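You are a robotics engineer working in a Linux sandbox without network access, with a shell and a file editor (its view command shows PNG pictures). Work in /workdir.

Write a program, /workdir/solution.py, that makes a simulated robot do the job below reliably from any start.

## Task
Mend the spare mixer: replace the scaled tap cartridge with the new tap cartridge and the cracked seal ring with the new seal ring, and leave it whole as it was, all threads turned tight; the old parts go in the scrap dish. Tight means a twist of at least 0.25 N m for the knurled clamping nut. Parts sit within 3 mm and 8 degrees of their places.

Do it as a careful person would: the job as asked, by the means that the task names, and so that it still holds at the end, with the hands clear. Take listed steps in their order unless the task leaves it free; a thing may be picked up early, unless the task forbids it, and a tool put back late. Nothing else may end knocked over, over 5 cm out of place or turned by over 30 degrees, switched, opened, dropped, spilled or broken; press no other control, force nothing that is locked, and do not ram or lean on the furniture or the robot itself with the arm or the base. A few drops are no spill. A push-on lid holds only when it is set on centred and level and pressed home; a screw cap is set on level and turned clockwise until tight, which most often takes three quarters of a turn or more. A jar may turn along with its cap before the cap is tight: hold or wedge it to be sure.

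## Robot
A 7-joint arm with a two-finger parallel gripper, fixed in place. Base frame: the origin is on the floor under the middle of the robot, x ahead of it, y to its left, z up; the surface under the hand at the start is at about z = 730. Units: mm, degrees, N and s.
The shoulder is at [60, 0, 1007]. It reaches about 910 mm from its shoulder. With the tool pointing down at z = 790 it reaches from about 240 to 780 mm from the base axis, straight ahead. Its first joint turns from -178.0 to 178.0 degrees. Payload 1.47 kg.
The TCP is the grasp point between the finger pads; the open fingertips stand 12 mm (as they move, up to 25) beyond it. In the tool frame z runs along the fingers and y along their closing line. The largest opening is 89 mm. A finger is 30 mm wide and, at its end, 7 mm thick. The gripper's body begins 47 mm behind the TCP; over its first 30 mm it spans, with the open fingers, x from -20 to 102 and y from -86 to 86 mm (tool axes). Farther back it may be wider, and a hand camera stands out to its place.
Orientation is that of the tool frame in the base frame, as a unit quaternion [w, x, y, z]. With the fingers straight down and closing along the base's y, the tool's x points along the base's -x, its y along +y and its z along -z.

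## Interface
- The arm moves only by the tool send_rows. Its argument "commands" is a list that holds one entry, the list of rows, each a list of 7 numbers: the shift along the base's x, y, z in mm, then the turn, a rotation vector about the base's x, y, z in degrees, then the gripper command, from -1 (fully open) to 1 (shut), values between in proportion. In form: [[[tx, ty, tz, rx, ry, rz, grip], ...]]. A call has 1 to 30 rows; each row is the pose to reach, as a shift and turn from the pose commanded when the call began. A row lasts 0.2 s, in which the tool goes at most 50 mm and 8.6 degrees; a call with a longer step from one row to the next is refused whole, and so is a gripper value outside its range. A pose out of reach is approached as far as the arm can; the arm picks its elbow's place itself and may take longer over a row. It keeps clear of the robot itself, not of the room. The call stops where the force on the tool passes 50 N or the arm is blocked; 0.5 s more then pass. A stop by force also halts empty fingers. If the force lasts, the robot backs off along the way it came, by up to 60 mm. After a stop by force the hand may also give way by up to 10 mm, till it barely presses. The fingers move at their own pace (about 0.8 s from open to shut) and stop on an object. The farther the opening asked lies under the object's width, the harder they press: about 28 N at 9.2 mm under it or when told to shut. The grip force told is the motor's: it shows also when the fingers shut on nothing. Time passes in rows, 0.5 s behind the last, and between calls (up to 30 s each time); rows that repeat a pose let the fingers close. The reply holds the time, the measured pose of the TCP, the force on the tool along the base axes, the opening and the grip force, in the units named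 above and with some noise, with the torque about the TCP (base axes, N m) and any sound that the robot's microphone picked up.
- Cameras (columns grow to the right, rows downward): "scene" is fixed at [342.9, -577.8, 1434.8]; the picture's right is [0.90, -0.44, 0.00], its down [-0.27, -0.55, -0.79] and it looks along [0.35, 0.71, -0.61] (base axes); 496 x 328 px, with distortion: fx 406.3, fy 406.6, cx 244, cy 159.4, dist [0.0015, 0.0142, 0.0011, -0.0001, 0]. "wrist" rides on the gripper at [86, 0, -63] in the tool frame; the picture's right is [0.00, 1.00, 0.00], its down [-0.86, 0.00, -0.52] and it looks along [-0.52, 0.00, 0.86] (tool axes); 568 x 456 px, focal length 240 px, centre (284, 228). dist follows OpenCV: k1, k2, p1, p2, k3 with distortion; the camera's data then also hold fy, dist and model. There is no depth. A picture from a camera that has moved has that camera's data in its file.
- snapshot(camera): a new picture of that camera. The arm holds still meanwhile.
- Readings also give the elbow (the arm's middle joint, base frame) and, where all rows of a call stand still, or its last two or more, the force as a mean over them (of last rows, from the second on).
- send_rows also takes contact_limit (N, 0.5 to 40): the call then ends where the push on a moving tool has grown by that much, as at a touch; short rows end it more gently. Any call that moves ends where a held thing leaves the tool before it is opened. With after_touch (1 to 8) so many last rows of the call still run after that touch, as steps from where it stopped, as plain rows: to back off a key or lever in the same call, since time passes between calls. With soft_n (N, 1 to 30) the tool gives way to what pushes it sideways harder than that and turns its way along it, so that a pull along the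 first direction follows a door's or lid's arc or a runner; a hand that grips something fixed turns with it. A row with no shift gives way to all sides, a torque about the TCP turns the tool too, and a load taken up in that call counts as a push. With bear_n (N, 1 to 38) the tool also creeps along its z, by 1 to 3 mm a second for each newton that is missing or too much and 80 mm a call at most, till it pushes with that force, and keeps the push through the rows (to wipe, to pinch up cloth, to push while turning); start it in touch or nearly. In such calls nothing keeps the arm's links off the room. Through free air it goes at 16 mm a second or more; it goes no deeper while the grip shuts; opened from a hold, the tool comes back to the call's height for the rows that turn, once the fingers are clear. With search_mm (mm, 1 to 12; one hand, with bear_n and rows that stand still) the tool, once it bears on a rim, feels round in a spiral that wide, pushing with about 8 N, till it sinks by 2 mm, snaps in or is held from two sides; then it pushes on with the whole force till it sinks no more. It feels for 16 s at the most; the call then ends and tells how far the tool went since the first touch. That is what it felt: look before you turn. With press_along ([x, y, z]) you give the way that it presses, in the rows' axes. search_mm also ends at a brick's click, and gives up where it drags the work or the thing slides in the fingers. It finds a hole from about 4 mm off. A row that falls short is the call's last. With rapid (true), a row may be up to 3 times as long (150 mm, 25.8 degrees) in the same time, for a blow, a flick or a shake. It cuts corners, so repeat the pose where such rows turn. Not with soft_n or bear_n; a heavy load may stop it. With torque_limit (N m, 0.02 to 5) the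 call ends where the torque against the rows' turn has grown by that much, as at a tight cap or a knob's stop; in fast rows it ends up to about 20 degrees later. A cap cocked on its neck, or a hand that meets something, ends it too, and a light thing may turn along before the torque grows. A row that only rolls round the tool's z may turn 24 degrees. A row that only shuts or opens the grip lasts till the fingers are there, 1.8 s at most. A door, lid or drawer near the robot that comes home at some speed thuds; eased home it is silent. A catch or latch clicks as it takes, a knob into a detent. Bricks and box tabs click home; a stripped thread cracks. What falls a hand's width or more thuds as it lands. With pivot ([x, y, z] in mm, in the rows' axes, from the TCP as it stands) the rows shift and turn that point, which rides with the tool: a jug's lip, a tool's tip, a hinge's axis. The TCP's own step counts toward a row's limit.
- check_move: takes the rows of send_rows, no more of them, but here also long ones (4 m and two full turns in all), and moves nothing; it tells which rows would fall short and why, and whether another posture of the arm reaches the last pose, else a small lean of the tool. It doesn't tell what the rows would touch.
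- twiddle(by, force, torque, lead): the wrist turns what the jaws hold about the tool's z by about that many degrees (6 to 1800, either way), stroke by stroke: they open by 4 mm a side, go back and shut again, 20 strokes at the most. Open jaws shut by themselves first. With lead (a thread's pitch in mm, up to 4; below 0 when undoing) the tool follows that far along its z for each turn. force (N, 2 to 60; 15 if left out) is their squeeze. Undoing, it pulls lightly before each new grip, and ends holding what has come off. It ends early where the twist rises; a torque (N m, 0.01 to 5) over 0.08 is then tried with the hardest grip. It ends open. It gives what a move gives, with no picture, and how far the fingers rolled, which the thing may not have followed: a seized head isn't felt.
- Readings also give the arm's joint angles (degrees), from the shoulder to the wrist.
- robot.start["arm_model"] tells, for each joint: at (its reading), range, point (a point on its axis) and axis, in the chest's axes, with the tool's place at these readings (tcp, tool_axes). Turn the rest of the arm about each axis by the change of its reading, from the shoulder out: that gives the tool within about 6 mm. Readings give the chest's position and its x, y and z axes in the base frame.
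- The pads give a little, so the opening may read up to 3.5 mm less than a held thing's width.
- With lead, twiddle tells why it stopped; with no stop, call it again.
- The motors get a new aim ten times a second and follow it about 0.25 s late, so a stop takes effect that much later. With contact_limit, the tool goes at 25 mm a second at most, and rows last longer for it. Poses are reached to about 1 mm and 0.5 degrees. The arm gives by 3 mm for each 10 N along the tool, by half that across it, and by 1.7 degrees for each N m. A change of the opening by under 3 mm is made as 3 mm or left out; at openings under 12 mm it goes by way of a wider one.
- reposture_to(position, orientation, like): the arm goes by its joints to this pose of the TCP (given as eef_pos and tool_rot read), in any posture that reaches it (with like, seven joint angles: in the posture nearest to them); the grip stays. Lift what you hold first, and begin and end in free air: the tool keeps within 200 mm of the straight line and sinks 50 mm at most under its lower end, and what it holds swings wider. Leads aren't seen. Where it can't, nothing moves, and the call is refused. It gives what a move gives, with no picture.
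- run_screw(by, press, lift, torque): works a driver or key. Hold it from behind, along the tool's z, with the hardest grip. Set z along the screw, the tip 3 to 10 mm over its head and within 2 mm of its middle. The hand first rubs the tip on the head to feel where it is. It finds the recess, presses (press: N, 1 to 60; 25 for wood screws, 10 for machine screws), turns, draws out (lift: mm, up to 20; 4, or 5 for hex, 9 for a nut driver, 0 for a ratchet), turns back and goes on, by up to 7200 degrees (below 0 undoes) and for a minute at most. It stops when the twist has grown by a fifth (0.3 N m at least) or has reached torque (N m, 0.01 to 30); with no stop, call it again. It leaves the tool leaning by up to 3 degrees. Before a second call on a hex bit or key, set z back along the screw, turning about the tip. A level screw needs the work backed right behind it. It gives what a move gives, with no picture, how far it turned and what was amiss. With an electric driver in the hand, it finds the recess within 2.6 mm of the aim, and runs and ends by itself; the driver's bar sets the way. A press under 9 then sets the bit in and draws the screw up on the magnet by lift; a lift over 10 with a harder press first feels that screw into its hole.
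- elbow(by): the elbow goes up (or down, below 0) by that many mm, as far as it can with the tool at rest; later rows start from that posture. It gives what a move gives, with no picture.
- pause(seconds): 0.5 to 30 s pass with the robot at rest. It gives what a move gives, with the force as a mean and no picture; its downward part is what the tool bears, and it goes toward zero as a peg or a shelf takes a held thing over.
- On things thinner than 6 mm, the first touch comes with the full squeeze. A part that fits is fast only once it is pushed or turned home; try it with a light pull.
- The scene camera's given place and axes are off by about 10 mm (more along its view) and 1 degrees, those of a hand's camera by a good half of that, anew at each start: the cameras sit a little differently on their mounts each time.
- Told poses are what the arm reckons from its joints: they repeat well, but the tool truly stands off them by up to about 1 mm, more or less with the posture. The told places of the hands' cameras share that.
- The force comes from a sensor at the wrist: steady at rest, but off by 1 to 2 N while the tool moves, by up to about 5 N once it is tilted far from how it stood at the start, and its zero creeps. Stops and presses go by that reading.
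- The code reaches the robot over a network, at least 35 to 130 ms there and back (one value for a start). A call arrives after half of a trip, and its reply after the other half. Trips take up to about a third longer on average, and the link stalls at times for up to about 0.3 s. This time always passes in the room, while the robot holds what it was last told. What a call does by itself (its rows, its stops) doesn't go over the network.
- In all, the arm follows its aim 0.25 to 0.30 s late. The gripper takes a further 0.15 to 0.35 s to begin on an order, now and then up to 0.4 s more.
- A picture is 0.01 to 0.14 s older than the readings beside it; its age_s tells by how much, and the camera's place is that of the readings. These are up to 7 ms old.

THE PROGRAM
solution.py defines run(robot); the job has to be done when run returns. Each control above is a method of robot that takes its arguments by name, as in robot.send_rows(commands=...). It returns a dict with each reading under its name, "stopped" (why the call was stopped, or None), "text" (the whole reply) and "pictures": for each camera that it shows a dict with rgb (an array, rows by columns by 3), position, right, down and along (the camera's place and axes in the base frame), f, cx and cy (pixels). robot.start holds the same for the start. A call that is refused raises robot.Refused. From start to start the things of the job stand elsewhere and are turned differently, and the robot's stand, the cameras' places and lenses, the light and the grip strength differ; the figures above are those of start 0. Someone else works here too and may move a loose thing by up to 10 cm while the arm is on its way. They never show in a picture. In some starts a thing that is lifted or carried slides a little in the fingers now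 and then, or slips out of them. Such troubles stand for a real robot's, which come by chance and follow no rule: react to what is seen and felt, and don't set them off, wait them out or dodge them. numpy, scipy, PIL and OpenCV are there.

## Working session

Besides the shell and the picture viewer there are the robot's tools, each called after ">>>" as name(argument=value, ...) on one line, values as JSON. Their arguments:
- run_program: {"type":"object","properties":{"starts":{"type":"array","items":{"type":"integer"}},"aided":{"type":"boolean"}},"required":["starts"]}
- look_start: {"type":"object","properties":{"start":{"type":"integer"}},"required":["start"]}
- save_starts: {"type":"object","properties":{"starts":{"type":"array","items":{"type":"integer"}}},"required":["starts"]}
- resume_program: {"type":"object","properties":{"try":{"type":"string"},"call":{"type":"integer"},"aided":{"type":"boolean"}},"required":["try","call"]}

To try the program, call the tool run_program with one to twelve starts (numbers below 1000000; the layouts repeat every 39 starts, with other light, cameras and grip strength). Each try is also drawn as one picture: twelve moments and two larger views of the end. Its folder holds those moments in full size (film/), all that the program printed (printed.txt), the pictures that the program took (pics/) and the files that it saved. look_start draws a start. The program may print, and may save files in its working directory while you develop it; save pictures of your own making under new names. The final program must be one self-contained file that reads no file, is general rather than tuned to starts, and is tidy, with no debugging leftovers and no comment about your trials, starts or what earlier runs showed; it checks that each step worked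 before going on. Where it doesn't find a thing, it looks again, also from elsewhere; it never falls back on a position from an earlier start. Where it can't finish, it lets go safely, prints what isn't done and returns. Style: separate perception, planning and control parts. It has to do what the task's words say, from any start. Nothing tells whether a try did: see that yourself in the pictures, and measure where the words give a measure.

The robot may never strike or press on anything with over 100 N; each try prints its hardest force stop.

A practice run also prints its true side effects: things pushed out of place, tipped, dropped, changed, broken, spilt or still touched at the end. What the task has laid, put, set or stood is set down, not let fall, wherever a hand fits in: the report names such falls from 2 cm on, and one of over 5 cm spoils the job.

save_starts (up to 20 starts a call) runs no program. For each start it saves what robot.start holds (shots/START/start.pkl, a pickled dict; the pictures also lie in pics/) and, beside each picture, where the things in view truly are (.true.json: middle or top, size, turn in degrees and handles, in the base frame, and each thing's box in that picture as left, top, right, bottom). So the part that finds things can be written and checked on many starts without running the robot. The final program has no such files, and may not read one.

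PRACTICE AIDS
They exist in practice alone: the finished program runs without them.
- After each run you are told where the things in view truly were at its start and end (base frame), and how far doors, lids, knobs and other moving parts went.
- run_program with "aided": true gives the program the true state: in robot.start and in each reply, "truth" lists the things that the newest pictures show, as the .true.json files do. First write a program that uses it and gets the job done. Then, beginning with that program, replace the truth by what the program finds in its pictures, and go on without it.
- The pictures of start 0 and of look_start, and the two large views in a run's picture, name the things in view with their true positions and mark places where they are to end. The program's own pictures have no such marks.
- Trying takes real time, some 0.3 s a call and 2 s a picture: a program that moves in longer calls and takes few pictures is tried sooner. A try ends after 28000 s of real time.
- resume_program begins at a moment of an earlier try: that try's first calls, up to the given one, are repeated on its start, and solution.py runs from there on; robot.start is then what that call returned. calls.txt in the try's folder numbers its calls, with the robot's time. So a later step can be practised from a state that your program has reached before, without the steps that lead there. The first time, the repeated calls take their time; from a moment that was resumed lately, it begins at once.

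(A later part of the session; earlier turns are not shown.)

```bash
cd /workdir && wc -l src/*.py && cat dev/build.sh && cat dev/sum.sh && ls runs 2>/dev/null | tail -5; ls
```

```text
    19 src/0_head.py
   244 src/1_geometry.py
   353 src/2_shapes.py
   504 src/3_perception.py
   453 src/4_planning.py
   124 src/5_control.py
   466 src/6_skills.py
   309 src/7_job.py
  2472 total
#!/bin/sh
# build.sh [final | stress P SEED]
cd /workdir
cat src/[0-8]_*.py > solution.py
[ "$1" = final ] || cat dev/debug.py >> solution.py
[ "$1" = stress ] && echo "STRESS, SEED = $2, $3" >> solution.py
python3 -m py_compile solution.py
#!/bin/sh
# sum.sh RUN [width] [lines]: short account of each try
for d in /workdir/runs/$1_*; do echo "== $(basename $d) $(tail -1 $d/trace.txt | awk '{print $1, "calls"}') $(grep -hE 'Not done|mended' $d/printed.txt | cut -c1-200)"; grep -E "TROUBLE|BADEST|CRASH|Error|INDUCED|thud|SLID|force on the tool passed|blocked|Refused|heard.*crack|keyed|on mixer|confirmed|shift_aside|lowered False|review" $d/trace.txt | sed -E 's/ +/ /g' | cut -c1-${2:-170} | head -${3:-25}; done
055_start17
056_start28
057_start28
058_start17
059_start28
__pycache__
dev
pics
runs
shots
solution.py
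src
start0
tmp
```

```bash
cd /workdir && cat src/7_job.py
```

```text
# =====================================================================================
# The job
# =====================================================================================

STROKE = 135.0
THREAD_TURN = 600.0
SNUG, TIGHT = 0.3, 0.45

Step = namedtuple("Step", "words advance needed", defaults=(True,))


class Job:
    """The steps of the repair.

    Each call of a step does what comes next, going by how things stand, and tells whether the step
    is done.  So a step can be taken up again from wherever it was broken off.
    """

    def __init__(self, robot):
        self.fitter = Fitter(robot)
        self.arm, self.world = self.fitter.arm, self.fitter.world
        self.nut_threaded = True

    def steps(self):
        """The steps in their order; the later ones can't do without those that are needed."""
        world = self.world
        return [Step("find the things", self.find_things),
                Step("take the handle off", lambda: self.take_off(world.handle)),
                Step("take the dome cover off", lambda: self.take_off(world.dome)),
                Step("undo the clamping nut", lambda: self.take_off(world.nut)),
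                Step("take the scaled cartridge and the cracked ring out", self.take_out_old_parts),
                Step("put the old parts in the scrap dish", self.scrap_old_parts, False),
                Step("fit the new cartridge", lambda: self.insert(world.new_cartridge)),
                Step("fit the new ring", self.fit_ring),
                Step("screw the clamping nut tight", self.fit_nut),
                Step("press the dome cover on", lambda: self.press_on(world.dome)),
                Step("press the handle on", lambda: self.press_on(world.handle)),
                Step("see that the old parts are in the scrap dish", self.check_dish, False),
                Step("see that the mixer is whole", self.check_mixer, False)]

    def find_things(self):
        views = self.fitter.survey()
        for thing in (self.world.dish, self.world.new_cartridge, self.world.new_ring):
            self.fitter.find(thing, views)
        return True

    # ----- stripping -----

    def lift_off(self, part):
        self.fitter.grasp_in_place(part, STEM_GRIP if part.grips[0] is BODY_GRIP else part.grips[0])
        if part is self.world.nut and self.nut_threaded:
            self.unscrew()
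        self.arm.lift(12, 2.0)
        self.fitter.lift_clear()

    def take_off(self, part):
        self.fitter.retrieve(part)
        if self.world.on_mixer(part):
            self.lift_off(part)
        if self.fitter.load:
            self.fitter.park()
        return True

    def unscrew(self):
        """Turn the nut stroke by stroke until it follows a light pull."""
        for _ in range(10):
            self.fitter.regrip(STROKE)
            self.arm.spin(2 * STROKE, THREAD_PITCH * 2 * STROKE / 360, 15.0)
            held_at = self.arm.aim
            if self.arm.feel(shift(0, 0, 5) @ held_at, 4, 0.7):
                self.nut_threaded = False
                return
            self.arm.move(line(self.arm.aim, held_at))
        raise Lost("the clamping nut does not come off")

    def hook(self, ring, cartridge):
        """Lift a ring from its seat and hook it over the cartridge's shoulder."""
        ring.pose = self.world.seat(ring)
        self.fitter.grasp_in_place(ring, ROUND_GRIP._replace(spins=(90, 270)))
        self.arm.lift(cartridge.pose[2, 3] + SHOULDER + 2 - self.world.seat(ring)[2, 3], 3.0)
        self.arm.move(line(self.arm.aim, shift(7.7 * self.world.mixer.pose[:3, 1]) @ self.arm.aim, step=2.0))
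        self.arm.feel(shift(0, 0, -5) @ self.arm.aim, 2, 0.5)
        self.fitter.release()

    def take_out_old_parts(self):
        """Only what is inside keeps a ring round in the fingers, so it leaves the mixer on its cartridge."""
        world, fitter = self.world, self.fitter
        ring, cartridge = world.old_ring, world.old_cartridge
        fitter.retrieve(cartridge)
        fitter.retrieve(ring)
        if len(fitter.load) == 2:
            rider = inverse(fitter.load[cartridge]) @ fitter.load[ring]
            if not fitter.put(lambda: unhooking_spots(cartridge, rider, world)):
                fitter.park()
        elif not world.on_mixer(ring):
            return self.take_off(cartridge)
        elif not world.on_mixer(cartridge):
            self.insert(cartridge)
        elif world.is_seated(ring):
            self.hook(ring, cartridge)
        elif (ring_height(ring, cartridge) or 0) < SHOULDER - 3:
            fitter.lead_down(ring, cartridge)
        else:
            fitter.grasp_in_place(cartridge, STEM_GRIP)
            fitter.load[ring], ring.pose = inverse(self.arm.tool) @ ring.pose, None
            self.arm.lift(40, 3.0)
            fitter.lift_clear()
        return False

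    def scrap_old_parts(self):
        """An empty ring goes in first, since the hand needs the most room for it."""
        world, fitter = self.world, self.fitter
        ring, cartridge = world.old_ring, world.old_cartridge
        fitter.retrieve(cartridge)
        fitter.retrieve(ring)
        height = ring_height(ring, cartridge)
        if height is not None and height > 15:
            fitter.lead_down(ring, cartridge)
        elif not world.in_dish(ring):
            if height is not None or not self.scrap(ring):
                self.shift_aside(cartridge if height is not None or world.in_dish(cartridge) else ring)
        elif not world.in_dish(cartridge):
            if not self.scrap(cartridge):
                self.shift_aside(cartridge)
        else:
            return True
        return False

    def scrap(self, part):
        """Bring a loose part to the dish, where it may lie as it does now; tell whether there is a way."""
        world, fitter = self.world, self.fitter
        for rest in part.rests:
            if fitter.load or fitter.take(part, dish_spots(part, world, rest)):
                if fitter.put(lambda: dish_spots(part, world, rest)):
                    return True
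        return False

    # ----- putting together -----

    def shift_aside(self, part):
        """Bring a loose part to the open table, as near to upright as one move can."""
        fitter = self.fitter
        if fitter.load or any(fitter.take(part, free_spots(part, self.world, rest)) for rest in part.rests):
            fitter.park()
        else:
            fitter.shove(part)

    def fetch(self, part, goals, identify=None):
        """Take a part so that it can go on the mixer, by way of the open table if need be."""
        fitter = self.fitter
        fitter.retrieve(part)
        if self.world.on_mixer(part):
            self.lift_off(part)
        if fitter.load:
            return
        for _ in range(7):
            if tilt_of(part.pose) < 30:
                if identify:
                    identify(part)
                if fitter.take(part, goals, identify):
                    return
            self.shift_aside(part)
        raise Trouble(f"the {part.name} can't be taken as it should")

    def insert(self, cartridge):
        world, fitter = self.world, self.fitter
        fitter.retrieve(cartridge)
        if world.is_seated(cartridge):
            world.note_seated(cartridge)
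            return True
        goals = [(0.0, world.seat(cartridge))]
        self.fetch(cartridge, goals, fitter.find_rib if cartridge is world.new_cartridge else None)
        tool = fitter.set_on(goals, 14, 8, 4)
        if self.arm.tool[2, 3] > tool[2, 3] + 2.5:
            fitter.key_in(tool)
        home = self.arm.tool[2, 3] <= tool[2, 3] + 2.5
        fitter.release()
        if home:
            world.note_seated(cartridge)
        return home

    def fit_ring(self):
        world, fitter = self.world, self.fitter
        ring, cartridge = world.new_ring, world.new_cartridge
        fitter.retrieve(ring)
        if world.is_seated(ring):
            return True
        if ring_height(ring, cartridge) is None:
            goals = hooking_spots(cartridge, world)
            self.fetch(ring, goals)
            fitter.set_on(goals, 4.5, 3, 2)
            fitter.release(13)
        else:
            fitter.lead_down(ring, cartridge)
        return False

    def fit_nut(self):
        world, fitter, nut = self.world, self.fitter, self.world.nut
        start = world.seat(nut) @ shift(0, 0, 4)
        self.fetch(nut, turned_round(start))
        fitter.set_on(turned_round(start), 2.5, 6, 3)
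        fitter.release()
        world.place(nut, start)
        fitter.grasp_in_place(nut, NUT_GRIP)
        self.nut_threaded = True
        turned = self.tighten()
        fitter.release()
        world.note_seated(nut)
        if turned < THREAD_TURN:
            raise Trouble("the clamping nut does not get tight as it should")
        return True

    def tighten(self):
        """Turn the nut stroke by stroke; give how far it went till it was tight, or 0 if it never was."""
        arm, turned = self.arm, 0.0
        for _ in range(10):
            self.fitter.regrip(-STROKE)
            free = arm.spin(-2 * STROKE, -THREAD_PITCH * 2 * STROKE / 360, 9.0, torque_limit=SNUG)
            turned += arm.roll + STROKE
            if not free:
                self.fitter.regrip(arm.roll - 40 if arm.roll > 60 else arm.roll)
                if not arm.spin(-20, 0, 1.5, torque_limit=TIGHT) and "torque" in arm.stopped:
                    return turned
        return 0.0

    def press_on(self, part):
        world, fitter, arm = self.world, self.fitter, self.arm
        goals = [(0.0, world.seat(part))]
        self.fetch(part, goals)
        fitter.set_on(goals, 3.5, 5, 3)
        for force in (28, 38):
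            arm.sounds.clear()
            arm.feel(shift(0, 0, -force * 0.95) @ arm.aim, force, force / 30)
            arm.lift(0.8 * max(0.0, arm.force[2] - 8), 3.0)
            if arm.sounds[-1:] == ["snap"]:
                fitter.release()
                if arm.sounds[-1] != "snap":
                    raise Trouble(f"the {part.name} does not stay on")
                world.note_seated(part)
                return True
        fitter.lift_clear()
        fitter.park()
        raise Trouble(f"the {part.name} does not snap on")

    # ----- checking -----

    def check_dish(self):
        world, fitter = self.world, self.fitter
        if not fitter.load:
            views = fitter.look_round(world.dish.middle, 200, (-60, 60))
            fitter.find(world.dish, views)
            for part in (world.old_cartridge, world.old_ring):
                if part not in world.astray and not fitter.sighted(part, views):
                    world.doubt(part, part.pose)
        return self.scrap_old_parts()

    def check_mixer(self):
        """The handle can only be at its place when all that is under it is down."""
        world, seat = self.world, self.world.seat(self.world.handle)
        views = self.fitter.look_round_mixer((-60, 60))
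        pose, score = fitted(world.handle, [seat], ON_AXIS, views, world.around(world.handle))[0]
        if score < SURE or not is_near(pose, seat, 3, 8):
            raise Trouble("the handle does not sit as it should")
        return True

    # ----- troubles -----

    def persist(self, step):
        """Carry a step through, picking up after its troubles; give the last one if it can't be done."""
        troubles = []
        for _ in range(16):
            try:
                if step.advance():
                    return None
            except Trouble as trouble:
                troubles.append(trouble)
                if isinstance(trouble, Lost):
                    self.fitter.let_go()
                if len(troubles) > 6:
                    break
        return troubles[-1] if troubles else Trouble("it does not come right")

    def stand_back(self):
        """Put down what is held and get the hand clear of everything."""
        fitter = self.fitter
        with contextlib.suppress(Trouble):
            if fitter.load:
                fitter.lift_clear()
                fitter.park()
        if fitter.load:
            fitter.let_go()
        with contextlib.suppress(Trouble):
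            fitter.go(low_lookout(self.arm.aim, fitter.hand(), self.world.known()))


def run(robot):
    job = Job(robot)
    steps, undone = job.steps(), []
    for index, step in enumerate(steps):
        trouble = job.persist(step)
        if trouble:
            job.stand_back()
            undone.append(f"{step.words} ({trouble})")
            if step.needed:
                undone += [later.words for later in steps[index + 1:]]
                break
    print("Not done: " + "; ".join(undone) if undone else "The mixer is mended.")
```

```bash
cd /workdir && dev/build.sh && cat dev/debug.py && cat src/6_skills.py
```

```text
# ---------------- development overlay ----------------
import pickle, time, traceback
STRESS, SEED, CAP = 0, 0, 1000
np.set_printoptions(precision=1, suppress=True, linewidth=220)
NAMES = {"handle": "tap handle", "dome cover": "dome cover", "clamping nut": "knurled clamping nut", "cracked ring": "cracked seal ring",
         "new ring": "new seal ring", "scaled cartridge": "scaled tap cartridge", "new cartridge": "new tap cartridge", "scrap dish": "scrap dish"}
DBG = dict(calls=0, truth={}, pics=0, depth=0, log=[], t0=time.process_time())
TRACE = open('trace.txt', 'w')
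def say(*a): print(f"{DBG['calls']:4d}", " " * DBG['depth'], *a, file=TRACE, flush=True)
class Spy:
    def __init__(s, r):
        s.r, s.start, s.Refused = r, r.start, r.Refused
        s.see(r.start); s.rng = np.random.default_rng(int(np.asarray(r.start['pictures'].get('wrist', {'rgb': 0})['rgb']).sum()) + SEED)
    def see(s, reply):
        if reply.get('pictures'):
            DBG['truth'] = {t['name']: t for t in reply.get('truth') or []}
    def __getattr__(s, name):
        def call(**k):
            if DBG['calls'] > CAP: raise SystemExit
            load = 'job' in DBG and DBG['job'].fitter.load
            if (STRESS and name == 'send_rows' and load and not set(k) - {'commands'} and k['commands'][0][0][6] == 1
                    and np.linalg.norm(k['commands'][0][-1][:3]) > 10 and s.rng.random() < STRESS and DBG.get('drops', 0) < 5):
                DBG['drops'] = DBG.get('drops', 0) + 1
                rows = k['commands'][0]; rows = rows[:s.rng.integers(1, len(rows) + 1)]
                w = s.r.send_rows(commands=[rows])['width']
                s.r.send_rows(commands=[[[0] * 6 + [1 - 2 * (w + 7) / 89]] * 3])
                reply = dict(s.r.send_rows(commands=[[[0] * 6 + [1]] * 2])); DBG['calls'] += 3
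                reply['stopped'] = 'left the tool'; say('INDUCED DROP', [t.name for t in load], np.array(reply['eef_pos']), 'w', reply['width'])
                return reply
            reply = getattr(s.r, name)(**k); DBG['calls'] += 1; s.see(reply)
            if name != 'snapshot':
                ex = [l.split('; the commanded')[0].replace('the force on the tool changed by as much as was asked', 'touch') for l in reply['text'].split('\n') if l.split(':')[0] not in ('time_s', 'eef_pos', 'tool_rot', 'contact_force', 'wrist_torque', 'width', 'gripper_force', 'elbow', 'chest position', 'chest axes', 'joint angles', 'mean force', 'stops so far') and not l.startswith('joints allow')]
                if ex: say('  *', name, {a: b for a, b in k.items() if a != 'commands'}, np.array(reply['eef_pos']), 'F', np.array(reply['contact_force']), 'w', reply['width'], 'j %.0f %.0f %.0f' % tuple(reply['joint angles'][i] for i in (0, 2, 6)), ' | '.join(ex)[:200])
            return reply
        return call
def truth_of(thing):
    for n, t in DBG['truth'].items():
        if n == NAMES.get(thing.name) or (thing.name == 'clamping nut' and 'nut' in n): return t
def versus(thing, pose):
    if pose is None: return 'none'
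    mid = apply(pose, thing.centre); s = f"{mid} yaw {heading(pose[:3, 0]):.0f} tilt {tilt_of(pose):.0f}"
    t = truth_of(thing)
    if t:
        c = np.array(t.get('centre', t.get('top'))); e = mid - c
        if thing.name == 'scrap dish': e[2] = 0
        s += f" | err {e} truth yaw {t['yaw']:.0f} tilt {t.get('tilt')}" + (' BADEST' if np.linalg.norm(e) > 3 else '')
    return s
def trace(cls, name, after=None, before=None):
    old = getattr(cls, name)
    def new(self, *a, **k):
        if before is not False: say(name, *[x.name for x in a if isinstance(x, Thing)])
        DBG['depth'] += 1
        try: r = old(self, *a, **k)
        except Trouble as e:
            if not getattr(e, 'told', 0): say('TROUBLE', type(e).__name__, e, 'at', getattr(self, 'arm', self).tool[:3, 3], 'w', getattr(self, 'arm', self).width); e.told = 1
            raise
        finally: DBG['depth'] -= 1
        if after: after(self, r, *a)
        return r
    setattr(cls, name, new)
def wrapf(name, after):
    old = globals()[name]
    def new(*a, **k):
        t = time.process_time(); r = old(*a, **k); after(r, time.process_time() - t, *a); return r
    globals()[name] = new
_view = Camera.view
def view(self, picture, tool, opening, load=()):
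    v = _view(self, picture, tool, opening, load); v.index = DBG['calls']
    w = DBG['job'].world
    DBG['log'].append(dict(call=DBG['calls'], tool=tool, opening=opening, mount=self.mount, table=self.table_colour, load=[(t.name, h) for t, h in load],
                           poses={t.name: t.pose for t in w.things}, truth=DBG['truth']))
    pickle.dump(DBG['log'], open('log.pkl', 'wb'))
    return v
Camera.view = view
SC = []
wrapf('poses_on_table', lambda r, t, *a: SC.append('%.2f' % best_of(r).score))
def said_locate(r, t, thing, views, world, *a):
    say('locate', thing.name, [v.index for v in views], '/'.join(SC), versus(thing, r[0].pose if r else None), '%.1fs' % t); SC.clear()
wrapf('locate', said_locate)
wrapf('search_card', lambda r, t, *a: (say('card', SC, apply(r[0], (62.8, 0, 134)), '%.0f' % heading(r[0][:3, 0]), '%.1fs' % t), SC.clear()))
wrapf('ring_on', lambda r, t, c, ring, perches, expected, views, o: say('ring on', ring.name, [v.index for v in views], '%.2f' % r.score, 'dir %.0f exp' % heading(r.pose[:3, 2]), expected and round(expected), 'z %.0f' % (r.pose - c)[2, 3], versus(ring, r.pose)))
wrapf('pose_on_mixer', lambda r, t, part, yaw, views, w: say('on mixer', part.name, [v.index for v in views], '%.2f' % r.score, versus(part, r.pose).replace('BADEST', 'bad'), '%.1fs' % t))
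wrapf('held_pose', lambda r, t, part, tool, hold, view, others: say('hold', 'SLID %s' % (inverse(tool) @ r.pose - hold)[:3, 3] if apart(r.pose, tool @ hold) > 0.01 else 'kept', '%.2f' % r.score, versus(part, r.pose)))
wrapf('ring_is_seated', lambda r, t, *a: say('ring seated', r, [(n[:3], np.array(x['centre']), x['tilt']) for n, x in DBG['truth'].items() if 'ring' in n and x['centre'][2] > 800]))
wrapf('keyed_pose', lambda r, t, c, views, o: say('rib %.2f at %.0f' % (r.score, heading(r.pose[:3, 0])), len(views)))
wrapf('shoving', lambda r, t, *a: say('shoving', r and (r[1][:3, 3], (r[-1] - r[1])[:3, 3], round(lean_of(r[1]))), '%.1fs' % t))
wrapf('transfer', lambda r, t, *a: say('transfer', None if r is None else f"w {r[0].width} lean {lean_of(r[1]):.0f} roll {posture(r[1]).roll:.0f}", '%.1fs' % t))
trace(Fitter, 'survey', lambda s, r: say('mixer', s.world.mixer.pose[:3, 3], '%.1f' % heading(s.world.mixer.pose[:3, 0]), 'mount', s.camera.mount[:3, 3]))
trace(Fitter, 'grasp', lambda s, r, *a: say(' held w', s.arm.width, s.arm.tool[:3, 3], 'lean %.0f j7 %.0f/%.0f' % (lean_of(s.arm.tool), s.arm.roll, posture(s.arm.tool).roll)))
trace(Fitter, 'find_rib', lambda s, r, c: say(' rib', versus(c, c.pose)))
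trace(Fitter, 'lower_onto', lambda s, r, tool, *a: say(' lowered', r, (s.arm.tool - tool)[:3, 3]))
for n in ('take', 'put', 'found_on_cartridge', 'found_by_mixer', 'lead_down', 'review', 'set_on', 'let_go', 'hop_down', 'shove'): trace(Fitter, n)
trace(Fitter, 'key_in', lambda s, r, *a: say(' keyed', (s.arm.tool - a[0])[:3, 3]))
trace(Fitter, 'confirmed', lambda s, r, t, seen: seen and (say(' confirmed', r, '/'.join(SC), versus(t, t.pose if r else None)), SC.clear()), before=False)
trace(Job, 'tighten', lambda s, r: say(' turned', round(r)))
trace(Arm, 'untwist', lambda s, r: say(' joints', s.joints))
for n in ('go', 'find'): trace(Fitter, n, before=False)
for n in ('take_off', 'take_out_old_parts', 'scrap_old_parts', 'insert', 'fit_ring', 'fit_nut', 'press_on', 'check_dish', 'check_mixer', 'stand_back', 'shift_aside', 'scrap'): trace(Job, n)
_init = Job.__init__
def init(self, robot):
    DBG['job'] = self; _init(self, robot)
Job.__init__ = init
_run = run
def run(robot):
    try: _run(Spy(robot))
    except SystemExit: print('Not done: CAP')
    except Exception: print('CRASH', traceback.format_exc()[-600:]); say('CRASH', traceback.format_exc())
    import resource
    say('cpu %.0f s, mem %.0f MB' % (time.process_time() - DBG['t0'], resource.getrusage(resource.RUSAGE_SELF).ru_maxrss / 1024))


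# =====================================================================================
# Skills
# =====================================================================================

class Fitter:
    """Looks, takes, carries and puts, and keeps the world up to date as it goes."""

    def __init__(self, robot):
        self.arm, self.world = Arm(robot), World()
        self.first_sight = robot.start["pictures"]["wrist"], self.arm.tool, self.arm.width
        self.camera = Camera(*self.first_sight[:2])
        self.load, self.grip = {}, None

    # ----- moving and looking -----

    def hand(self):
        return hand_points(self.arm.width, self.load.items())

    def head_for(self, goal):
        self.arm.follow(route(self.arm.aim, self.arm.roll, goal, self.hand(), self.world.known()))
        self.check_grip()

    def go(self, goal):
        """Bring the hand to a pose in free air."""
        arm = self.arm
        for _ in range(4):
            if arm.is_at(goal):
                return
            if arm.tool[2, 3] > TABLE + 130 and apart(arm.tool, goal) > 60:
                arm.raise_elbow()
                if arm.is_twisted:
                    self.head_for(high_lookout(heading(arm.tool[:3, 3]), 0))
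                    if arm.tool[2, 3] > TABLE + 340:
                        arm.untwist()
            self.head_for(goal)
        if not arm.is_at(goal, 2.5):
            raise Trouble("the arm does not get where it should")

    def look(self):
        return self.camera.view(self.arm.picture(), self.arm.tool, self.arm.width, self.load.items())

    def look_at(self, points, distance, bearing=None):
        """Take a picture of the points; the bearing is the camera's, seen from them."""
        def cost(tool, towards):
            aside = 0.0 if bearing is None else abs(wrap(heading(towards) - bearing))
            return aside + 0.1 * abs(posture(tool).roll - self.arm.roll) + 0.1 * np.linalg.norm(towards)
        self.go(viewpoint(points, distance, self.camera.mount, self.hand(), self.world.known(), cost))
        return self.look()

    def look_round(self, place, distance, bearings):
        """Pictures of a place from bearings that are counted from its far side."""
        bearings = sorted(bearings, reverse=self.arm.roll < 0)
        return [self.look_at(place[None], distance, heading(place - SHOULDER_AT) + bearing)
                for bearing in bearings]

    def look_round_mixer(self, bearings=(-135, -50, 50, 135)):
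        return self.look_round(apply(self.world.mixer.pose, (30, 0, 100)), 230, bearings)

    # ----- finding -----

    def survey(self):
        """Find the mixer from high up, then from close by, and then the card behind it."""
        world, arm, camera = self.world, self.arm, self.camera
        middle = heading(self.first_sight[1][:3, 3]) / 2
        if world.known():
            self.go(high_lookout(middle, np.copysign(125, arm.roll)))
        camera.mount = camera.told_mount
        for thing in world.things:
            thing.pose = None
        views = [camera.view(*self.first_sight)]
        for bearing in (middle, middle - 30, middle + 30):
            for roll in np.copysign(125, arm.roll) * np.array((1, -1)):
                arm.follow([line(arm.aim, high_lookout(bearing, roll), arm.roll)])
                views.append(self.look())
            guess, score = search_table(world.whole, views, world)
            if score >= 0.15:
                break
        else:
            world.mistakes.clear()
            raise Trouble("the mixer is nowhere to be seen")
        world.assembled_at(camera.calibrate(world.whole.shape, guess, views))
        world.card.pose = search_card(views, world).pose
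        close = self.look_round_mixer()
        facing = max((world.mixer.pose @ turn(0, 0, yaw) for yaw in (0, 180)),
                     key=lambda pose: likeness(world.whole, pose, views + close, [], blur=1.2)[0])
        world.assembled_at(camera.calibrate(world.whole.shape, facing, views + close))
        if likeness(world.whole, world.mixer.pose, close, [])[0] < LIKELY:
            world.mistakes.append((world.whole, guess))
            raise Trouble("the mixer does not look as it should")
        world.card.pose = search_card(views, world).pose
        return close

    def sighted(self, thing, views):
        """Update a loose thing's pose from the pictures, and tell whether they show it."""
        for seen in locate(thing, views, self.world):
            if seen.score >= PLAIN or thing.pose is not None and is_near(seen.pose, thing.pose, 15, 60):
                self.world.place(thing, seen.pose)
                return True
            if self.confirmed(thing, seen):
                return True
        return False

    def confirmed(self, thing, seen):
        """Have a close look at a sighting, with an open mind as to how the thing lies; tell whether it convinces."""
        world, place = self.world, apply(seen.pose, thing.centre)
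        with contextlib.suppress(NoWay):
            views = self.look_round(place, 130 + thing.radius, (-100, 0, 100))
            closer = best_of([search_table(thing, views, world, place), sighting_near(thing, seen.pose, views, world)])
            if closer.score >= CONVINCING:
                world.place(thing, closer.pose)
                return True
            world.leads.setdefault(thing, []).append(closer)
        world.mistakes.append((thing, seen.pose))
        return False

    def find(self, thing, views=()):
        """Find a loose thing: in the pictures at hand, where it was last, and then all over the table.

        If no sighting convinces, the best one has to do.
        """
        world = self.world
        if views and self.sighted(thing, views):
            return
        for place, distance, bearings in hunting_grounds(thing, world):
            with contextlib.suppress(NoWay):
                views = self.look_round(place, distance, bearings)
                if any(self.confirmed(thing, seen) for seen in locate(thing, views, world, HINT)):
                    return
        world.mistakes.clear()
        pose, score = best_of(world.leads.pop(thing, []))
        if score < LIKELY:
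            raise Trouble(f"the {thing.name} is nowhere to be seen")
        world.place(thing, pose)

    def find_rib(self, cartridge):
        """Look at a standing cartridge's sides, one after the other, until its rib shows."""
        views, tried, others = [], [], self.world.around(cartridge)
        for _ in range(5):
            views.append(self.look_at(cartridge.points[::20], 170, tried[-1] if tried else None))
            before = cartridge.pose
            self.find(cartridge, views[-1:])
            if apart(before, cartridge.pose) > 8:
                views, tried = views[-1:], []
            self.sighted(cartridge, views)
            cartridge.pose, contrast = keyed_pose(cartridge, views, others)
            sides = [cartridge.pose @ turn(0, 0, side) for side in SIDES]
            unseen = [heading(-pose[:3, 1]) for pose in sides if rib_contrast(pose, views, others) is None]
            unseen = [side for side in unseen if all(abs(wrap(side - bearing)) > 45 for bearing in tried)]
            if contrast > 0.55 or not unseen:
                return
            tried.append(unseen[0])

    def found_on_cartridge(self, ring, cartridge):
        """See how a ring sits round a standing cartridge, and tell whether it is there."""
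        world, views, fixed = self.world, [], self.world.on_mixer(cartridge)
        expected = None if ring_height(ring, cartridge) is None else heading(ring.middle - cartridge.middle)
        ring.pose = None
        for bearings in ((-70, 70), (0,), (140,)):
            views += self.look_round(apply(cartridge.pose, (0, 0, 35)), 160, bearings)
            if not fixed:
                self.sighted(cartridge, views)
            elif ring_is_seated(world.mixer, views):
                world.note_seated(ring)
                return True
            perches = HOOKED + (ON_NECK if fixed else ON_FLOOR)
            pose, score = ring_on(cartridge.pose, ring, perches, expected, views, world.around())
            if score >= SURE:
                world.place(ring, pose)
                return True
        return False

    def found_by_mixer(self, part):
        """Look for a part on top of the mixer and round its foot, and tell whether it is there."""
        world = self.world
        yaw = heading((world.mixer.pose if part.pose is None else part.pose)[:3, 0])
        views = self.look_round(apply(world.mixer.pose, (0, 0, 130)), 190, (-100, 0, 100))
        part.pose = None
        if world.partner(part) and ring_is_seated(world.mixer, views):
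            world.note_seated(part)
            return True
        above, below = pose_on_mixer(part, yaw, views, world), best_of(locate(part, views, world, HINT))
        if below.score > above.score and self.confirmed(part, below):
            return True
        if world.partner(part):
            there = above.score >= SURE and apart(above.pose, world.seat(part)) >= 4
        else:
            there = above.score >= HINT
        if there:
            world.place(part, above.pose)
        return there

    def retrieve(self, part):
        """Find a part that is astray: round its cartridge, on the mixer, or on the table."""
        world, cartridge = self.world, self.world.partner(part)
        if part not in world.astray:
            return

        def fell_on(thing, height):
            away = part.last_place - thing.pose[:3, 3]
            return away[2] > height and np.hypot(*away[:2]) < 100
        if (cartridge and cartridge.pose is not None and tilt_of(cartridge.pose) < 20
                and fell_on(cartridge, 0) and self.found_on_cartridge(part, cartridge)):
            return
        if not (fell_on(world.mixer, 90) and self.found_by_mixer(part)):
            try:
                self.find(part)
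            except Trouble:
                if not self.found_by_mixer(part):
                    raise

    # ----- taking -----

    def check_grip(self):
        if self.load and self.arm.width < max(self.grip.width - 5, 1.5):
            raise Lost("the fingers are empty")

    def grasp(self, part, grip, tool):
        """Close the fingers on a part that is known to be where the tool pose expects it."""
        entry = backed_off(tool, part, grip.opening)
        self.arm.open(grip.opening)
        self.go(entry)
        self.arm.feel(tool, 5, 3.0)
        if self.arm.is_at(tool, 2.5):
            self.arm.shut()
            if abs(self.arm.width - grip.width) < 3.5:
                self.load, self.grip, part.pose = {part: hold_of(part, grip, self.arm.tool)}, grip, None
                return
            self.arm.open(grip.opening)
        self.arm.feel(entry, 10, 4.0)
        self.world.mistakes.append((part, part.pose))
        self.world.doubt(part, part.pose)
        raise Trouble(f"the fingers did not get hold of the {part.name}")

    def grasp_in_place(self, part, grip):
        """Take hold of a part that is on the mixer: along its axis, unless it leans too far for that."""
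        world = self.world
        plans = ((grip, tool) for _, tool in grasps(part, grip, (0,), world))
        slanting = (transfer(part, free_spots(part, world, rest), world) for rest in part.rests)
        plan = next(filter(None, itertools.chain(plans, slanting if tilt_of(part.pose) > 10 else ())), None)
        if plan is None:
            world.doubt(part, part.pose)
            raise Trouble(f"the hand can't get at the {part.name}")
        self.grasp(part, *plan)

    def take(self, part, goals, identify=None):
        """Pick a loose part up so that it can go to one of the goals; tell whether there is such a way.

        Where its turn takes several looks to identify, that holds for as long as it stays in its place.
        """
        for _ in range(4):
            plan = transfer(part, goals, self.world)
            if plan is None:
                return False
            (grip, tool), planned = plan, part.pose
            self.arm.open(grip.opening)
            self.go(low_lookout(backed_off(tool, part, grip.opening), self.hand(), self.world.known()))
            self.find(part, [self.look()])
            if identify and apart(planned, part.pose) < 4:
                part.pose = shift((part.pose - planned)[:3, 3]) @ planned
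            if is_near(planned, part.pose, 6, 12):
                self.grasp(part, grip, part.pose @ inverse(planned) @ tool)
                self.lift_clear()
                return True
            if identify:
                identify(part)
        raise Trouble(f"the {part.name} does not stay in its place")

    def shove(self, part):
        """Push a loose part that can't be taken as it lies."""
        arm, world, planned = self.arm, self.world, part.pose
        plan = shoving(part, world)
        if plan is None:
            world.doubt(part, planned)
            raise Trouble(f"the hand can't get at the {part.name}")
        arm.shut()
        self.go(low_lookout(plan[0], self.hand(), world.known()))
        self.find(part, [self.look()])
        if is_near(planned, part.pose, 6, 12):
            entry, start, end = (shift((part.pose - planned)[:3, 3]) @ tool for tool in plan)
            self.go(entry)
            if arm.feel(start, 4, 3.0):
                arm.feel(end, 8, 3.0)
            gone = shift((arm.tool - start)[:3, 3] * (1, 1, 0))
            arm.feel(shift(-6 * unit((end - start)[:3, 3])) @ gone @ entry, 10, 4.0)
            world.doubt(part, gone @ part.pose)
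            self.go(low_lookout(arm.aim, self.hand(), world.known()))
            part.pose = None
            self.find(part, [self.look()])

    def lift_clear(self):
        """Raise what is held out of whatever it stood in."""
        clear = shift(0, 0, 12) @ self.arm.aim
        if self.world.off_axis(clear[:3, 3]) < 45:
            clear = over_stack(clear, self.load.items(), self.world)
        self.arm.move(line(self.arm.aim, clear, step=6.0))
        self.check_grip()

    def check_hold(self, view):
        """See whether the part has slid in the fingers."""
        part, hold = next(iter(self.load.items()))
        seen = held_pose(part, self.arm.tool, hold, view, self.world.around())
        slide = inverse(self.arm.tool) @ seen.pose @ inverse(hold)
        self.load = {thing: slide @ pose for thing, pose in self.load.items()}

    def regrip(self, roll):
        """Take a new grip on a part that stays where it is, with the wrist at this roll."""
        self.arm.open(self.grip.width + 11)
        self.arm.spin(self.arm.roll - roll)
        self.arm.shut()
        self.check_grip()

    def let_go(self):
        """Give up the hold: set down whatever is still between the fingers, and get the hand clear."""
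        arm, world, load, self.load = self.arm, self.world, self.load, {}
        arm.pause()
        for part, hold in load.items():
            world.doubt(part, arm.tool @ hold)
            part.pose = part.pose if world.on_mixer(part) else None
        if arm.width > 2.5:
            with contextlib.suppress(Lost):
                arm.feel(shift(0, 0, TABLE - lowest(arm.aim, self.hand())) @ arm.aim, 3, 3.0)
        arm.open(self.grip.opening)
        arm.feel(pulled_in(arm.aim @ shift(0, 0, -40)), 10, 4.0)

    # ----- putting -----

    def tool_for(self, goal):
        """The tool pose that has the held part at the goal."""
        return goal @ inverse(next(iter(self.load.values())))

    def choose_goal(self, goals):
        part, hold = next(iter(self.load.items()))
        return best_goal(part, self.grip, inverse(hold), goals, self.world)[1]

    def release(self, opening=None):
        """Let go of what is held and draw the hand back."""
        tool, load, self.load = self.arm.tool, self.load, {}
        for thing, hold in load.items():
            self.world.doubt(thing, tool @ hold)
        self.arm.open(opening or self.grip.opening)
        self.arm.feel(backed_off(self.arm.aim, next(iter(load)), self.grip.opening), 10, 4.0)

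    def put(self, goals):
        """Set the held part down at the best of the goals that the function gives; tell whether it can."""
        part, world = next(iter(self.load)), self.world
        for slack in (10, 10, 20, 20):
            goal = self.choose_goal(goals())
            if goal is None:
                return False
            self.go(low_lookout(shift(0, 0, 30) @ self.tool_for(goal), self.hand(), world.known()))
            view, dish = self.look(), world.dish.pose
            self.check_hold(view)
            if world.within_dish(goal[:3, 3]) > 0:
                self.find(world.dish, [view])
                if not is_near(dish, world.dish.pose, 5, 5):
                    continue
            tool = self.tool_for(goal)
            self.go(shift(0, 0, 30) @ tool)
            free = (self.arm.feel(shift(0, 0, 10) @ tool, 4, 3.0)
                    and self.arm.feel(shift(0, 0, -12) @ tool, 3, 1.0))
            if not free and self.arm.tool[2, 3] < tool[2, 3] + slack:
                self.release()
                part.pose = None if part.poised and tilt_of(goal) > 30 else goal
                self.find(part, [self.look()])
                return True
            self.lift_clear()
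            self.review()
        raise Trouble(f"the {part.name} can't be set down")

    def park(self):
        """Set the held part down on the open table, upright if the hold allows."""
        part = next(iter(self.load))
        for rest in part.rests:
            if self.put(lambda: free_spots(part, self.world, rest)):
                return
        raise Lost(f"there is no place to reach with the {part.name}")

    def review(self):
        """Look anew at all that lies loose."""
        views = self.look_round_mixer()
        for thing in self.world.loose():
            self.sighted(thing, views)

    # ----- fitting -----

    def set_on(self, goals, slack, force, width):
        """Lower the held part to within the slack of a goal on the mixer; give the tool pose that has it there.

        Where it does not go on, it is put aside for a fresh grip.
        """
        part = next(iter(self.load))
        for _ in range(2):
            goal = self.choose_goal(goals)
            if goal is None:
                break
            self.go(over_stack(self.tool_for(goal), self.load.items(), self.world))
            self.check_hold(self.look())
            tool = self.tool_for(goal)
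            self.go(over_stack(tool, self.load.items(), self.world))
            if self.lower_onto(tool, slack, force, width):
                return tool
            self.lift_clear()
        self.park()
        raise Trouble(f"the {part.name} does not go on the mixer")

    def sink(self, tool, force=4.0):
        """Go straight down to a touch; give how far that is short of the tool pose."""
        self.arm.feel(shift(0, 0, tool[2, 3] - 3 - self.arm.aim[2, 3]) @ self.arm.aim, force)
        return self.arm.tool[2, 3] - tool[2, 3]

    def lower_onto(self, tool, slack, force, width):
        """Lower the held part to within the slack of its place, feeling for the way where it sticks."""
        for _ in range(3):
            if self.sink(tool) <= slack:
                return True
            self.arm.search(force, width)
        return self.arm.tool[2, 3] - tool[2, 3] <= slack

    def hop_down(self, tool):
        """Lower a ring round a loose cartridge, which a push would drag: where it catches, try beside."""
        across = unit(tool[:3, 0] * (1, 1, 0))
        for x, y in ((2, 0), (-2, 0), (0, 1.8), (0, -1.8), (4, 0), (-4, 0), (0, 0)):
            if self.sink(tool, 2.5) < 10:
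                return
            self.arm.lift(4)
            height = self.arm.aim[2, 3] - tool[2, 3]
            self.arm.move(line(self.arm.aim, shift(x * across + y * np.cross(UP, across) + height * UP) @ tool))

    def key_in(self, tool):
        """Press a cartridge that sits on its rib and turn it, until the rib drops into its slot."""
        arm, stops = self.arm, 0
        arm.lift(-5, 1.0)
        for sweep in (-12, *18 * [21]):
            if arm.roll < -140:
                arm.lift(5)
                self.regrip(arm.roll + 270)
                arm.lift(-5, 1.0)
            pressed_at = arm.tool[2, 3]
            stops = 0 if arm.spin(sweep, step=0.7, torque_limit=0.2) else stops + 1
            if stops:
                arm.spin(-2.5 * np.sign(sweep))
            if stops == 2 or arm.tool[2, 3] < pressed_at - 1.5:
                break
            if stops:
                arm.lift(pressed_at - arm.tool[2, 3] - 3.5, 1.0)
        self.sink(tool)

    def lead_down(self, ring, cartridge):
        """Take a ring that is caught on a cartridge from outside, level it and lead it down."""
        world, fixed = self.world, self.world.on_mixer(cartridge)
        bottom = world.seat(ring)[2, 3] if fixed else cartridge.pose[2, 3] + RING_DROP
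        plan = levelling(ring.pose, cartridge.pose, bottom, world.known(ring, cartridge), 1)
        if plan is None:
            world.doubt(ring, ring.pose)
            raise Trouble(f"the hand can't get at the {ring.name}")
        entry, tool, *way, last = plan[1]
        self.grasp(ring, ROUND_GRIP, tool)
        for station in way:
            self.arm.move(line(self.arm.aim, station, step=3.0, turning=4.0))
        if fixed:
            self.lower_onto(last, 2.5, 5, 2.5)
        else:
            self.hop_down(last)
        self.release()
```

>>> run_program(starts=[84,86,87,88,89,90,91,92,93,94], aided=true)

```text
start 84: the program ran to its end; ended at 728 s after 298 calls; force stops 0; side effects: none; picture: runs/060_start84/film.png
truly, at the start (base frame, mm): new tap cartridge middle [357.0, -355.0, 764.0], turned 110.0 degrees; new seal ring middle [433.0, -589.0, 734.0], turned 129.0 degrees; dome cover middle [440.0, -500.0, 854.0], turned -135.0 degrees; tap handle middle [412.0, -528.0, 889.0], turned -135.0 degrees; scrap dish top [251.0, -622.0, 734.0], turned -107.0 degrees
truly, at the end (base frame, mm): dome cover middle [440.0, -500.0, 854.0], turned -133.0 degrees; tap handle middle [412.0, -528.0, 889.0], turned -135.0 degrees; scaled tap cartridge middle [237.0, -632.0, 768.0], turned 72.0 degrees; cracked seal ring middle [236.0, -632.0, 738.0], turned 70.0 degrees; scrap dish top [251.0, -623.0, 734.0], turned -107.0 degrees; tap leaflet middle [536.0, -709.0, 863.0], turned -135.0 degrees; scrap dish middle [251.0, -623.0, 744.0], turned -107.0 degrees
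The mixer is mended.

start 86: the program ran to its end; ended at 675 s after 286 calls; force stops 1, the hardest at 50 N; side effects: none; picture: runs/060_start86/film.png
truly, at the start (base frame, mm): new tap cartridge middle [746.0, 312.0, 764.0], turned -19.0 degrees; new seal ring middle [412.0, 171.0, 734.0], turned 35.0 degrees; dome cover middle [615.0, 108.0, 854.0], turned -90.0 degrees; tap handle middle [615.0, 69.0, 889.0], turned -90.0 degrees; scrap dish top [549.0, -189.0, 734.0], turned -65.0 degrees
truly, at the end (base frame, mm): dome cover middle [615.0, 108.0, 854.0], turned -89.0 degrees; tap handle middle [615.0, 69.0, 889.0], turned -90.0 degrees; scaled tap cartridge middle [541.0, -175.0, 768.0], turned -65.0 degrees; cracked seal ring middle [542.0, -175.0, 738.0], turned -62.0 degrees; scrap dish top [549.0, -189.0, 734.0], turned -65.0 degrees; tap leaflet middle [820.0, 4.0, 863.0], turned -101.0 degrees; scrap dish middle [549.0, -189.0, 744.0], turned -65.0 degrees
The mixer is mended.

start 87: the program ran to its end; ended at 747 s after 292 calls; force stops 0; side effects: none; picture: runs/060_start87/film.png
truly, at the start (base frame, mm): new tap cartridge middle [772.0, 412.0, 764.0], turned -4.0 degrees; new seal ring middle [647.0, 351.0, 734.0], turned 38.0 degrees; dome cover middle [665.0, 158.0, 854.0], turned -90.0 degrees; tap handle middle [665.0, 119.0, 889.0], turned -90.0 degrees; scrap dish top [642.0, -55.0, 734.0], turned -109.0 degrees
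truly, at the end (base frame, mm): dome cover middle [665.0, 158.0, 854.0], turned -89.0 degrees; tap handle middle [665.0, 119.0, 889.0], turned -90.0 degrees; scaled tap cartridge middle [637.0, -69.0, 768.0], turned 161.0 degrees; cracked seal ring middle [636.0, -69.0, 738.0], turned 159.0 degrees; scrap dish top [642.0, -55.0, 734.0], turned -109.0 degrees; tap leaflet middle [895.0, 30.0, 863.0], turned -94.0 degrees; scrap dish middle [642.0, -55.0, 744.0], turned -109.0 degrees
The mixer is mended.

start 88: the program ran to its end; ended at 730 s after 296 calls; force stops 0; side effects: none; picture: runs/060_start88/film.png
truly, at the start (base frame, mm): new tap cartridge middle [807.0, 90.0, 764.0], turned -32.0 degrees; new seal ring middle [754.0, 205.0, 734.0], turned 171.0 degrees; dome cover middle [715.0, 108.0, 854.0], turned -90.0 degrees; tap handle middle [715.0, 69.0, 889.0], turned -90.0 degrees; scrap dish top [679.0, -132.0, 734.0], turned -88.0 degrees
truly, at the end (base frame, mm): dome cover middle [715.0, 108.0, 854.0], turned 169.0 degrees; tap handle middle [716.0, 69.0, 889.0], turned -89.0 degrees; scaled tap cartridge middle [680.0, -147.0, 768.0], turned 152.0 degrees; cracked seal ring middle [680.0, -147.0, 738.0], turned 151.0 degrees; scrap dish top [679.0, -132.0, 734.0], turned -88.0 degrees; tap leaflet middle [971.0, 60.0, 863.0], turned -88.0 degrees; scrap dish middle [679.0, -132.0, 744.0], turned -88.0 degrees
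The mixer is mended.

start 89: the program ran to its end; ended at 681 s after 276 calls; force stops 0; side effects: none; picture: runs/060_start89/film.png
truly, at the start (base frame, mm): new tap cartridge middle [647.0, 206.0, 764.0], turned 153.0 degrees; new seal ring middle [559.0, 196.0, 734.0], turned -133.0 degrees; dome cover middle [615.0, 58.0, 854.0], turned -90.0 degrees; tap handle middle [615.0, 19.0, 889.0], turned -90.0 degrees; scrap dish top [500.0, -234.0, 734.0], turned -122.0 degrees; scrap dish middle [500.0, -234.0, 744.0], turned -122.0 degrees
truly, at the end (base frame, mm): dome cover middle [615.0, 58.0, 854.0], turned -90.0 degrees; tap handle middle [616.0, 19.0, 889.0], turned -89.0 degrees; scaled tap cartridge middle [501.0, -232.0, 768.0], turned -152.0 degrees; cracked seal ring middle [500.0, -233.0, 738.0], turned -146.0 degrees; scrap dish top [501.0, -234.0, 734.0], turned -122.0 degrees; tap leaflet middle [834.0, -103.0, 863.0], turned -84.0 degrees; scrap dish middle [501.0, -234.0, 744.0], turned -122.0 degrees
The mixer is mended.

start 90: the program ran to its end; ended at 662 s after 264 calls; force stops 0; side effects: none; picture: runs/060_start90/film.png
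truly, at the start (base frame, mm): new tap cartridge middle [503.0, 98.0, 764.0], turned -45.0 degrees; new seal ring middle [605.0, 167.0, 734.0], turned -57.0 degrees; dome cover middle [615.0, 58.0, 854.0], turned -90.0 degrees; tap handle middle [615.0, 19.0, 889.0], turned -90.0 degrees; scrap dish top [633.0, -156.0, 734.0], turned -68.0 degrees; scrap dish middle [633.0, -156.0, 744.0], turned -68.0 degrees
truly, at the end (base frame, mm): dome cover middle [615.0, 58.0, 854.0], turned -89.0 degrees; tap handle middle [615.0, 19.0, 889.0], turned -91.0 degrees; scaled tap cartridge middle [638.0, -168.0, 768.0], turned 21.0 degrees; cracked seal ring middle [640.0, -169.0, 738.0], turned 19.0 degrees; scrap dish top [633.0, -156.0, 734.0], turned -68.0 degrees; tap leaflet middle [861.0, 62.0, 863.0], turned -88.0 degrees; scrap dish middle [633.0, -156.0, 744.0], turned -68.0 degrees
The mixer is mended.

start 91: the program ran to its end; ended at 1888 s after 742 calls; force stops 0; side effects: none; picture: runs/060_start91/film.png
truly, at the start (base frame, mm): new tap cartridge middle [523.0, 268.0, 764.0], turned 6.0 degrees; new seal ring middle [521.0, 97.0, 734.0], turned 177.0 degrees; dome cover middle [615.0, 58.0, 854.0], turned -90.0 degrees; tap handle middle [615.0, 19.0, 889.0], turned -90.0 degrees; scrap dish top [609.0, -200.0, 734.0], turned -122.0 degrees
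truly, at the end (base frame, mm): new tap cartridge middle [614.0, 58.0, 856.0], turned -90.0 degrees; new seal ring middle [521.0, 97.0, 734.0], turned 177.0 degrees; knurled clamping nut middle [641.0, 233.0, 742.0], turned 147.0 degrees; dome cover middle [465.0, -17.0, 750.0], turned -90.0 degrees; tap handle middle [534.0, 131.0, 749.0], turned 86.0 degrees; scaled tap cartridge middle [602.0, -212.0, 768.0], turned 148.0 degrees; cracked seal ring middle [601.0, -212.0, 738.0], turned 147.0 degrees; scrap dish top [609.0, -200.0, 734.0], turned -122.0 degrees; tap leaflet middle [841.0, -66.0, 863.0], turned -98.0 degrees; scrap dish middle [609.0, -200.0, 744.0], turned -122.0 degrees
Not done: fit the new ring (the new ring is nowhere to be seen); screw the clamping nut tight; press the dome cover on; press the handle on; see that the old parts are in the scrap dish; see that the mixer is whole

start 92: the program ran to its end; ended at 639 s after 257 calls; force stops 0; side effects: none; picture: runs/060_start92/film.png
truly, at the start (base frame, mm): new tap cartridge middle [579.0, 96.0, 764.0], turned -59.0 degrees; new seal ring middle [741.0, 40.0, 734.0], turned -86.0 degrees; dome cover middle [665.0, 58.0, 854.0], turned -90.0 degrees; tap handle middle [665.0, 19.0, 889.0], turned -90.0 degrees; scrap dish top [673.0, -163.0, 734.0], turned -111.0 degrees
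truly, at the end (base frame, mm): dome cover middle [665.0, 58.0, 854.0], turned -89.0 degrees; tap handle middle [666.0, 19.0, 889.0], turned -88.0 degrees; scaled tap cartridge middle [662.0, -189.0, 768.0], turned 160.0 degrees; cracked seal ring middle [662.0, -190.0, 738.0], turned 160.0 degrees; scrap dish top [673.0, -163.0, 734.0], turned -111.0 degrees; tap leaflet middle [924.0, 28.0, 863.0], turned -90.0 degrees; scrap dish middle [673.0, -163.0, 744.0], turned -111.0 degrees
The mixer is mended.

start 93: the program ran to its end; ended at 735 s after 289 calls; force stops 0; side effects: none; picture: runs/060_start93/film.png
truly, at the start (base frame, mm): new tap cartridge middle [615.0, 132.0, 764.0], turned -10.0 degrees; new seal ring middle [788.0, 157.0, 734.0], turned -140.0 degrees; dome cover middle [715.0, 58.0, 854.0], turned -90.0 degrees; tap handle middle [715.0, 19.0, 889.0], turned -90.0 degrees; scrap dish top [616.0, -185.0, 734.0], turned -52.0 degrees
truly, at the end (base frame, mm): dome cover middle [715.0, 58.0, 854.0], turned -173.0 degrees; tap handle middle [716.0, 19.0, 889.0], turned -88.0 degrees; scaled tap cartridge middle [626.0, -196.0, 768.0], turned 159.0 degrees; cracked seal ring middle [626.0, -196.0, 738.0], turned 159.0 degrees; scrap dish top [616.0, -185.0, 734.0], turned -52.0 degrees; tap leaflet middle [974.0, 28.0, 863.0], turned -90.0 degrees; scrap dish middle [616.0, -185.0, 744.0], turned -52.0 degrees
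The mixer is mended.

start 94: the program ran to its end; ended at 661 s after 261 calls; force stops 0; side effects: none; picture: runs/060_start94/film.png
truly, at the start (base frame, mm): new tap cartridge middle [710.0, 22.0, 764.0], turned 47.0 degrees; new seal ring middle [499.0, 294.0, 734.0], turned 169.0 degrees; dome cover middle [665.0, 158.0, 854.0], turned -90.0 degrees; tap handle middle [665.0, 119.0, 889.0], turned -90.0 degrees; scrap dish top [550.0, -128.0, 734.0], turned -54.0 degrees; scrap dish middle [550.0, -128.0, 744.0], turned -54.0 degrees
truly, at the end (base frame, mm): dome cover middle [665.0, 158.0, 854.0], turned -90.0 degrees; tap handle middle [666.0, 119.0, 889.0], turned -88.0 degrees; scaled tap cartridge middle [550.0, -129.0, 768.0], turned -54.0 degrees; cracked seal ring middle [550.0, -129.0, 738.0], turned -55.0 degrees; scrap dish top [550.0, -128.0, 734.0], turned -54.0 degrees; tap leaflet middle [905.0, 207.0, 863.0], turned -97.0 degrees; scrap dish middle [550.0, -128.0, 744.0], turned -54.0 degrees
The mixer is mended.
```

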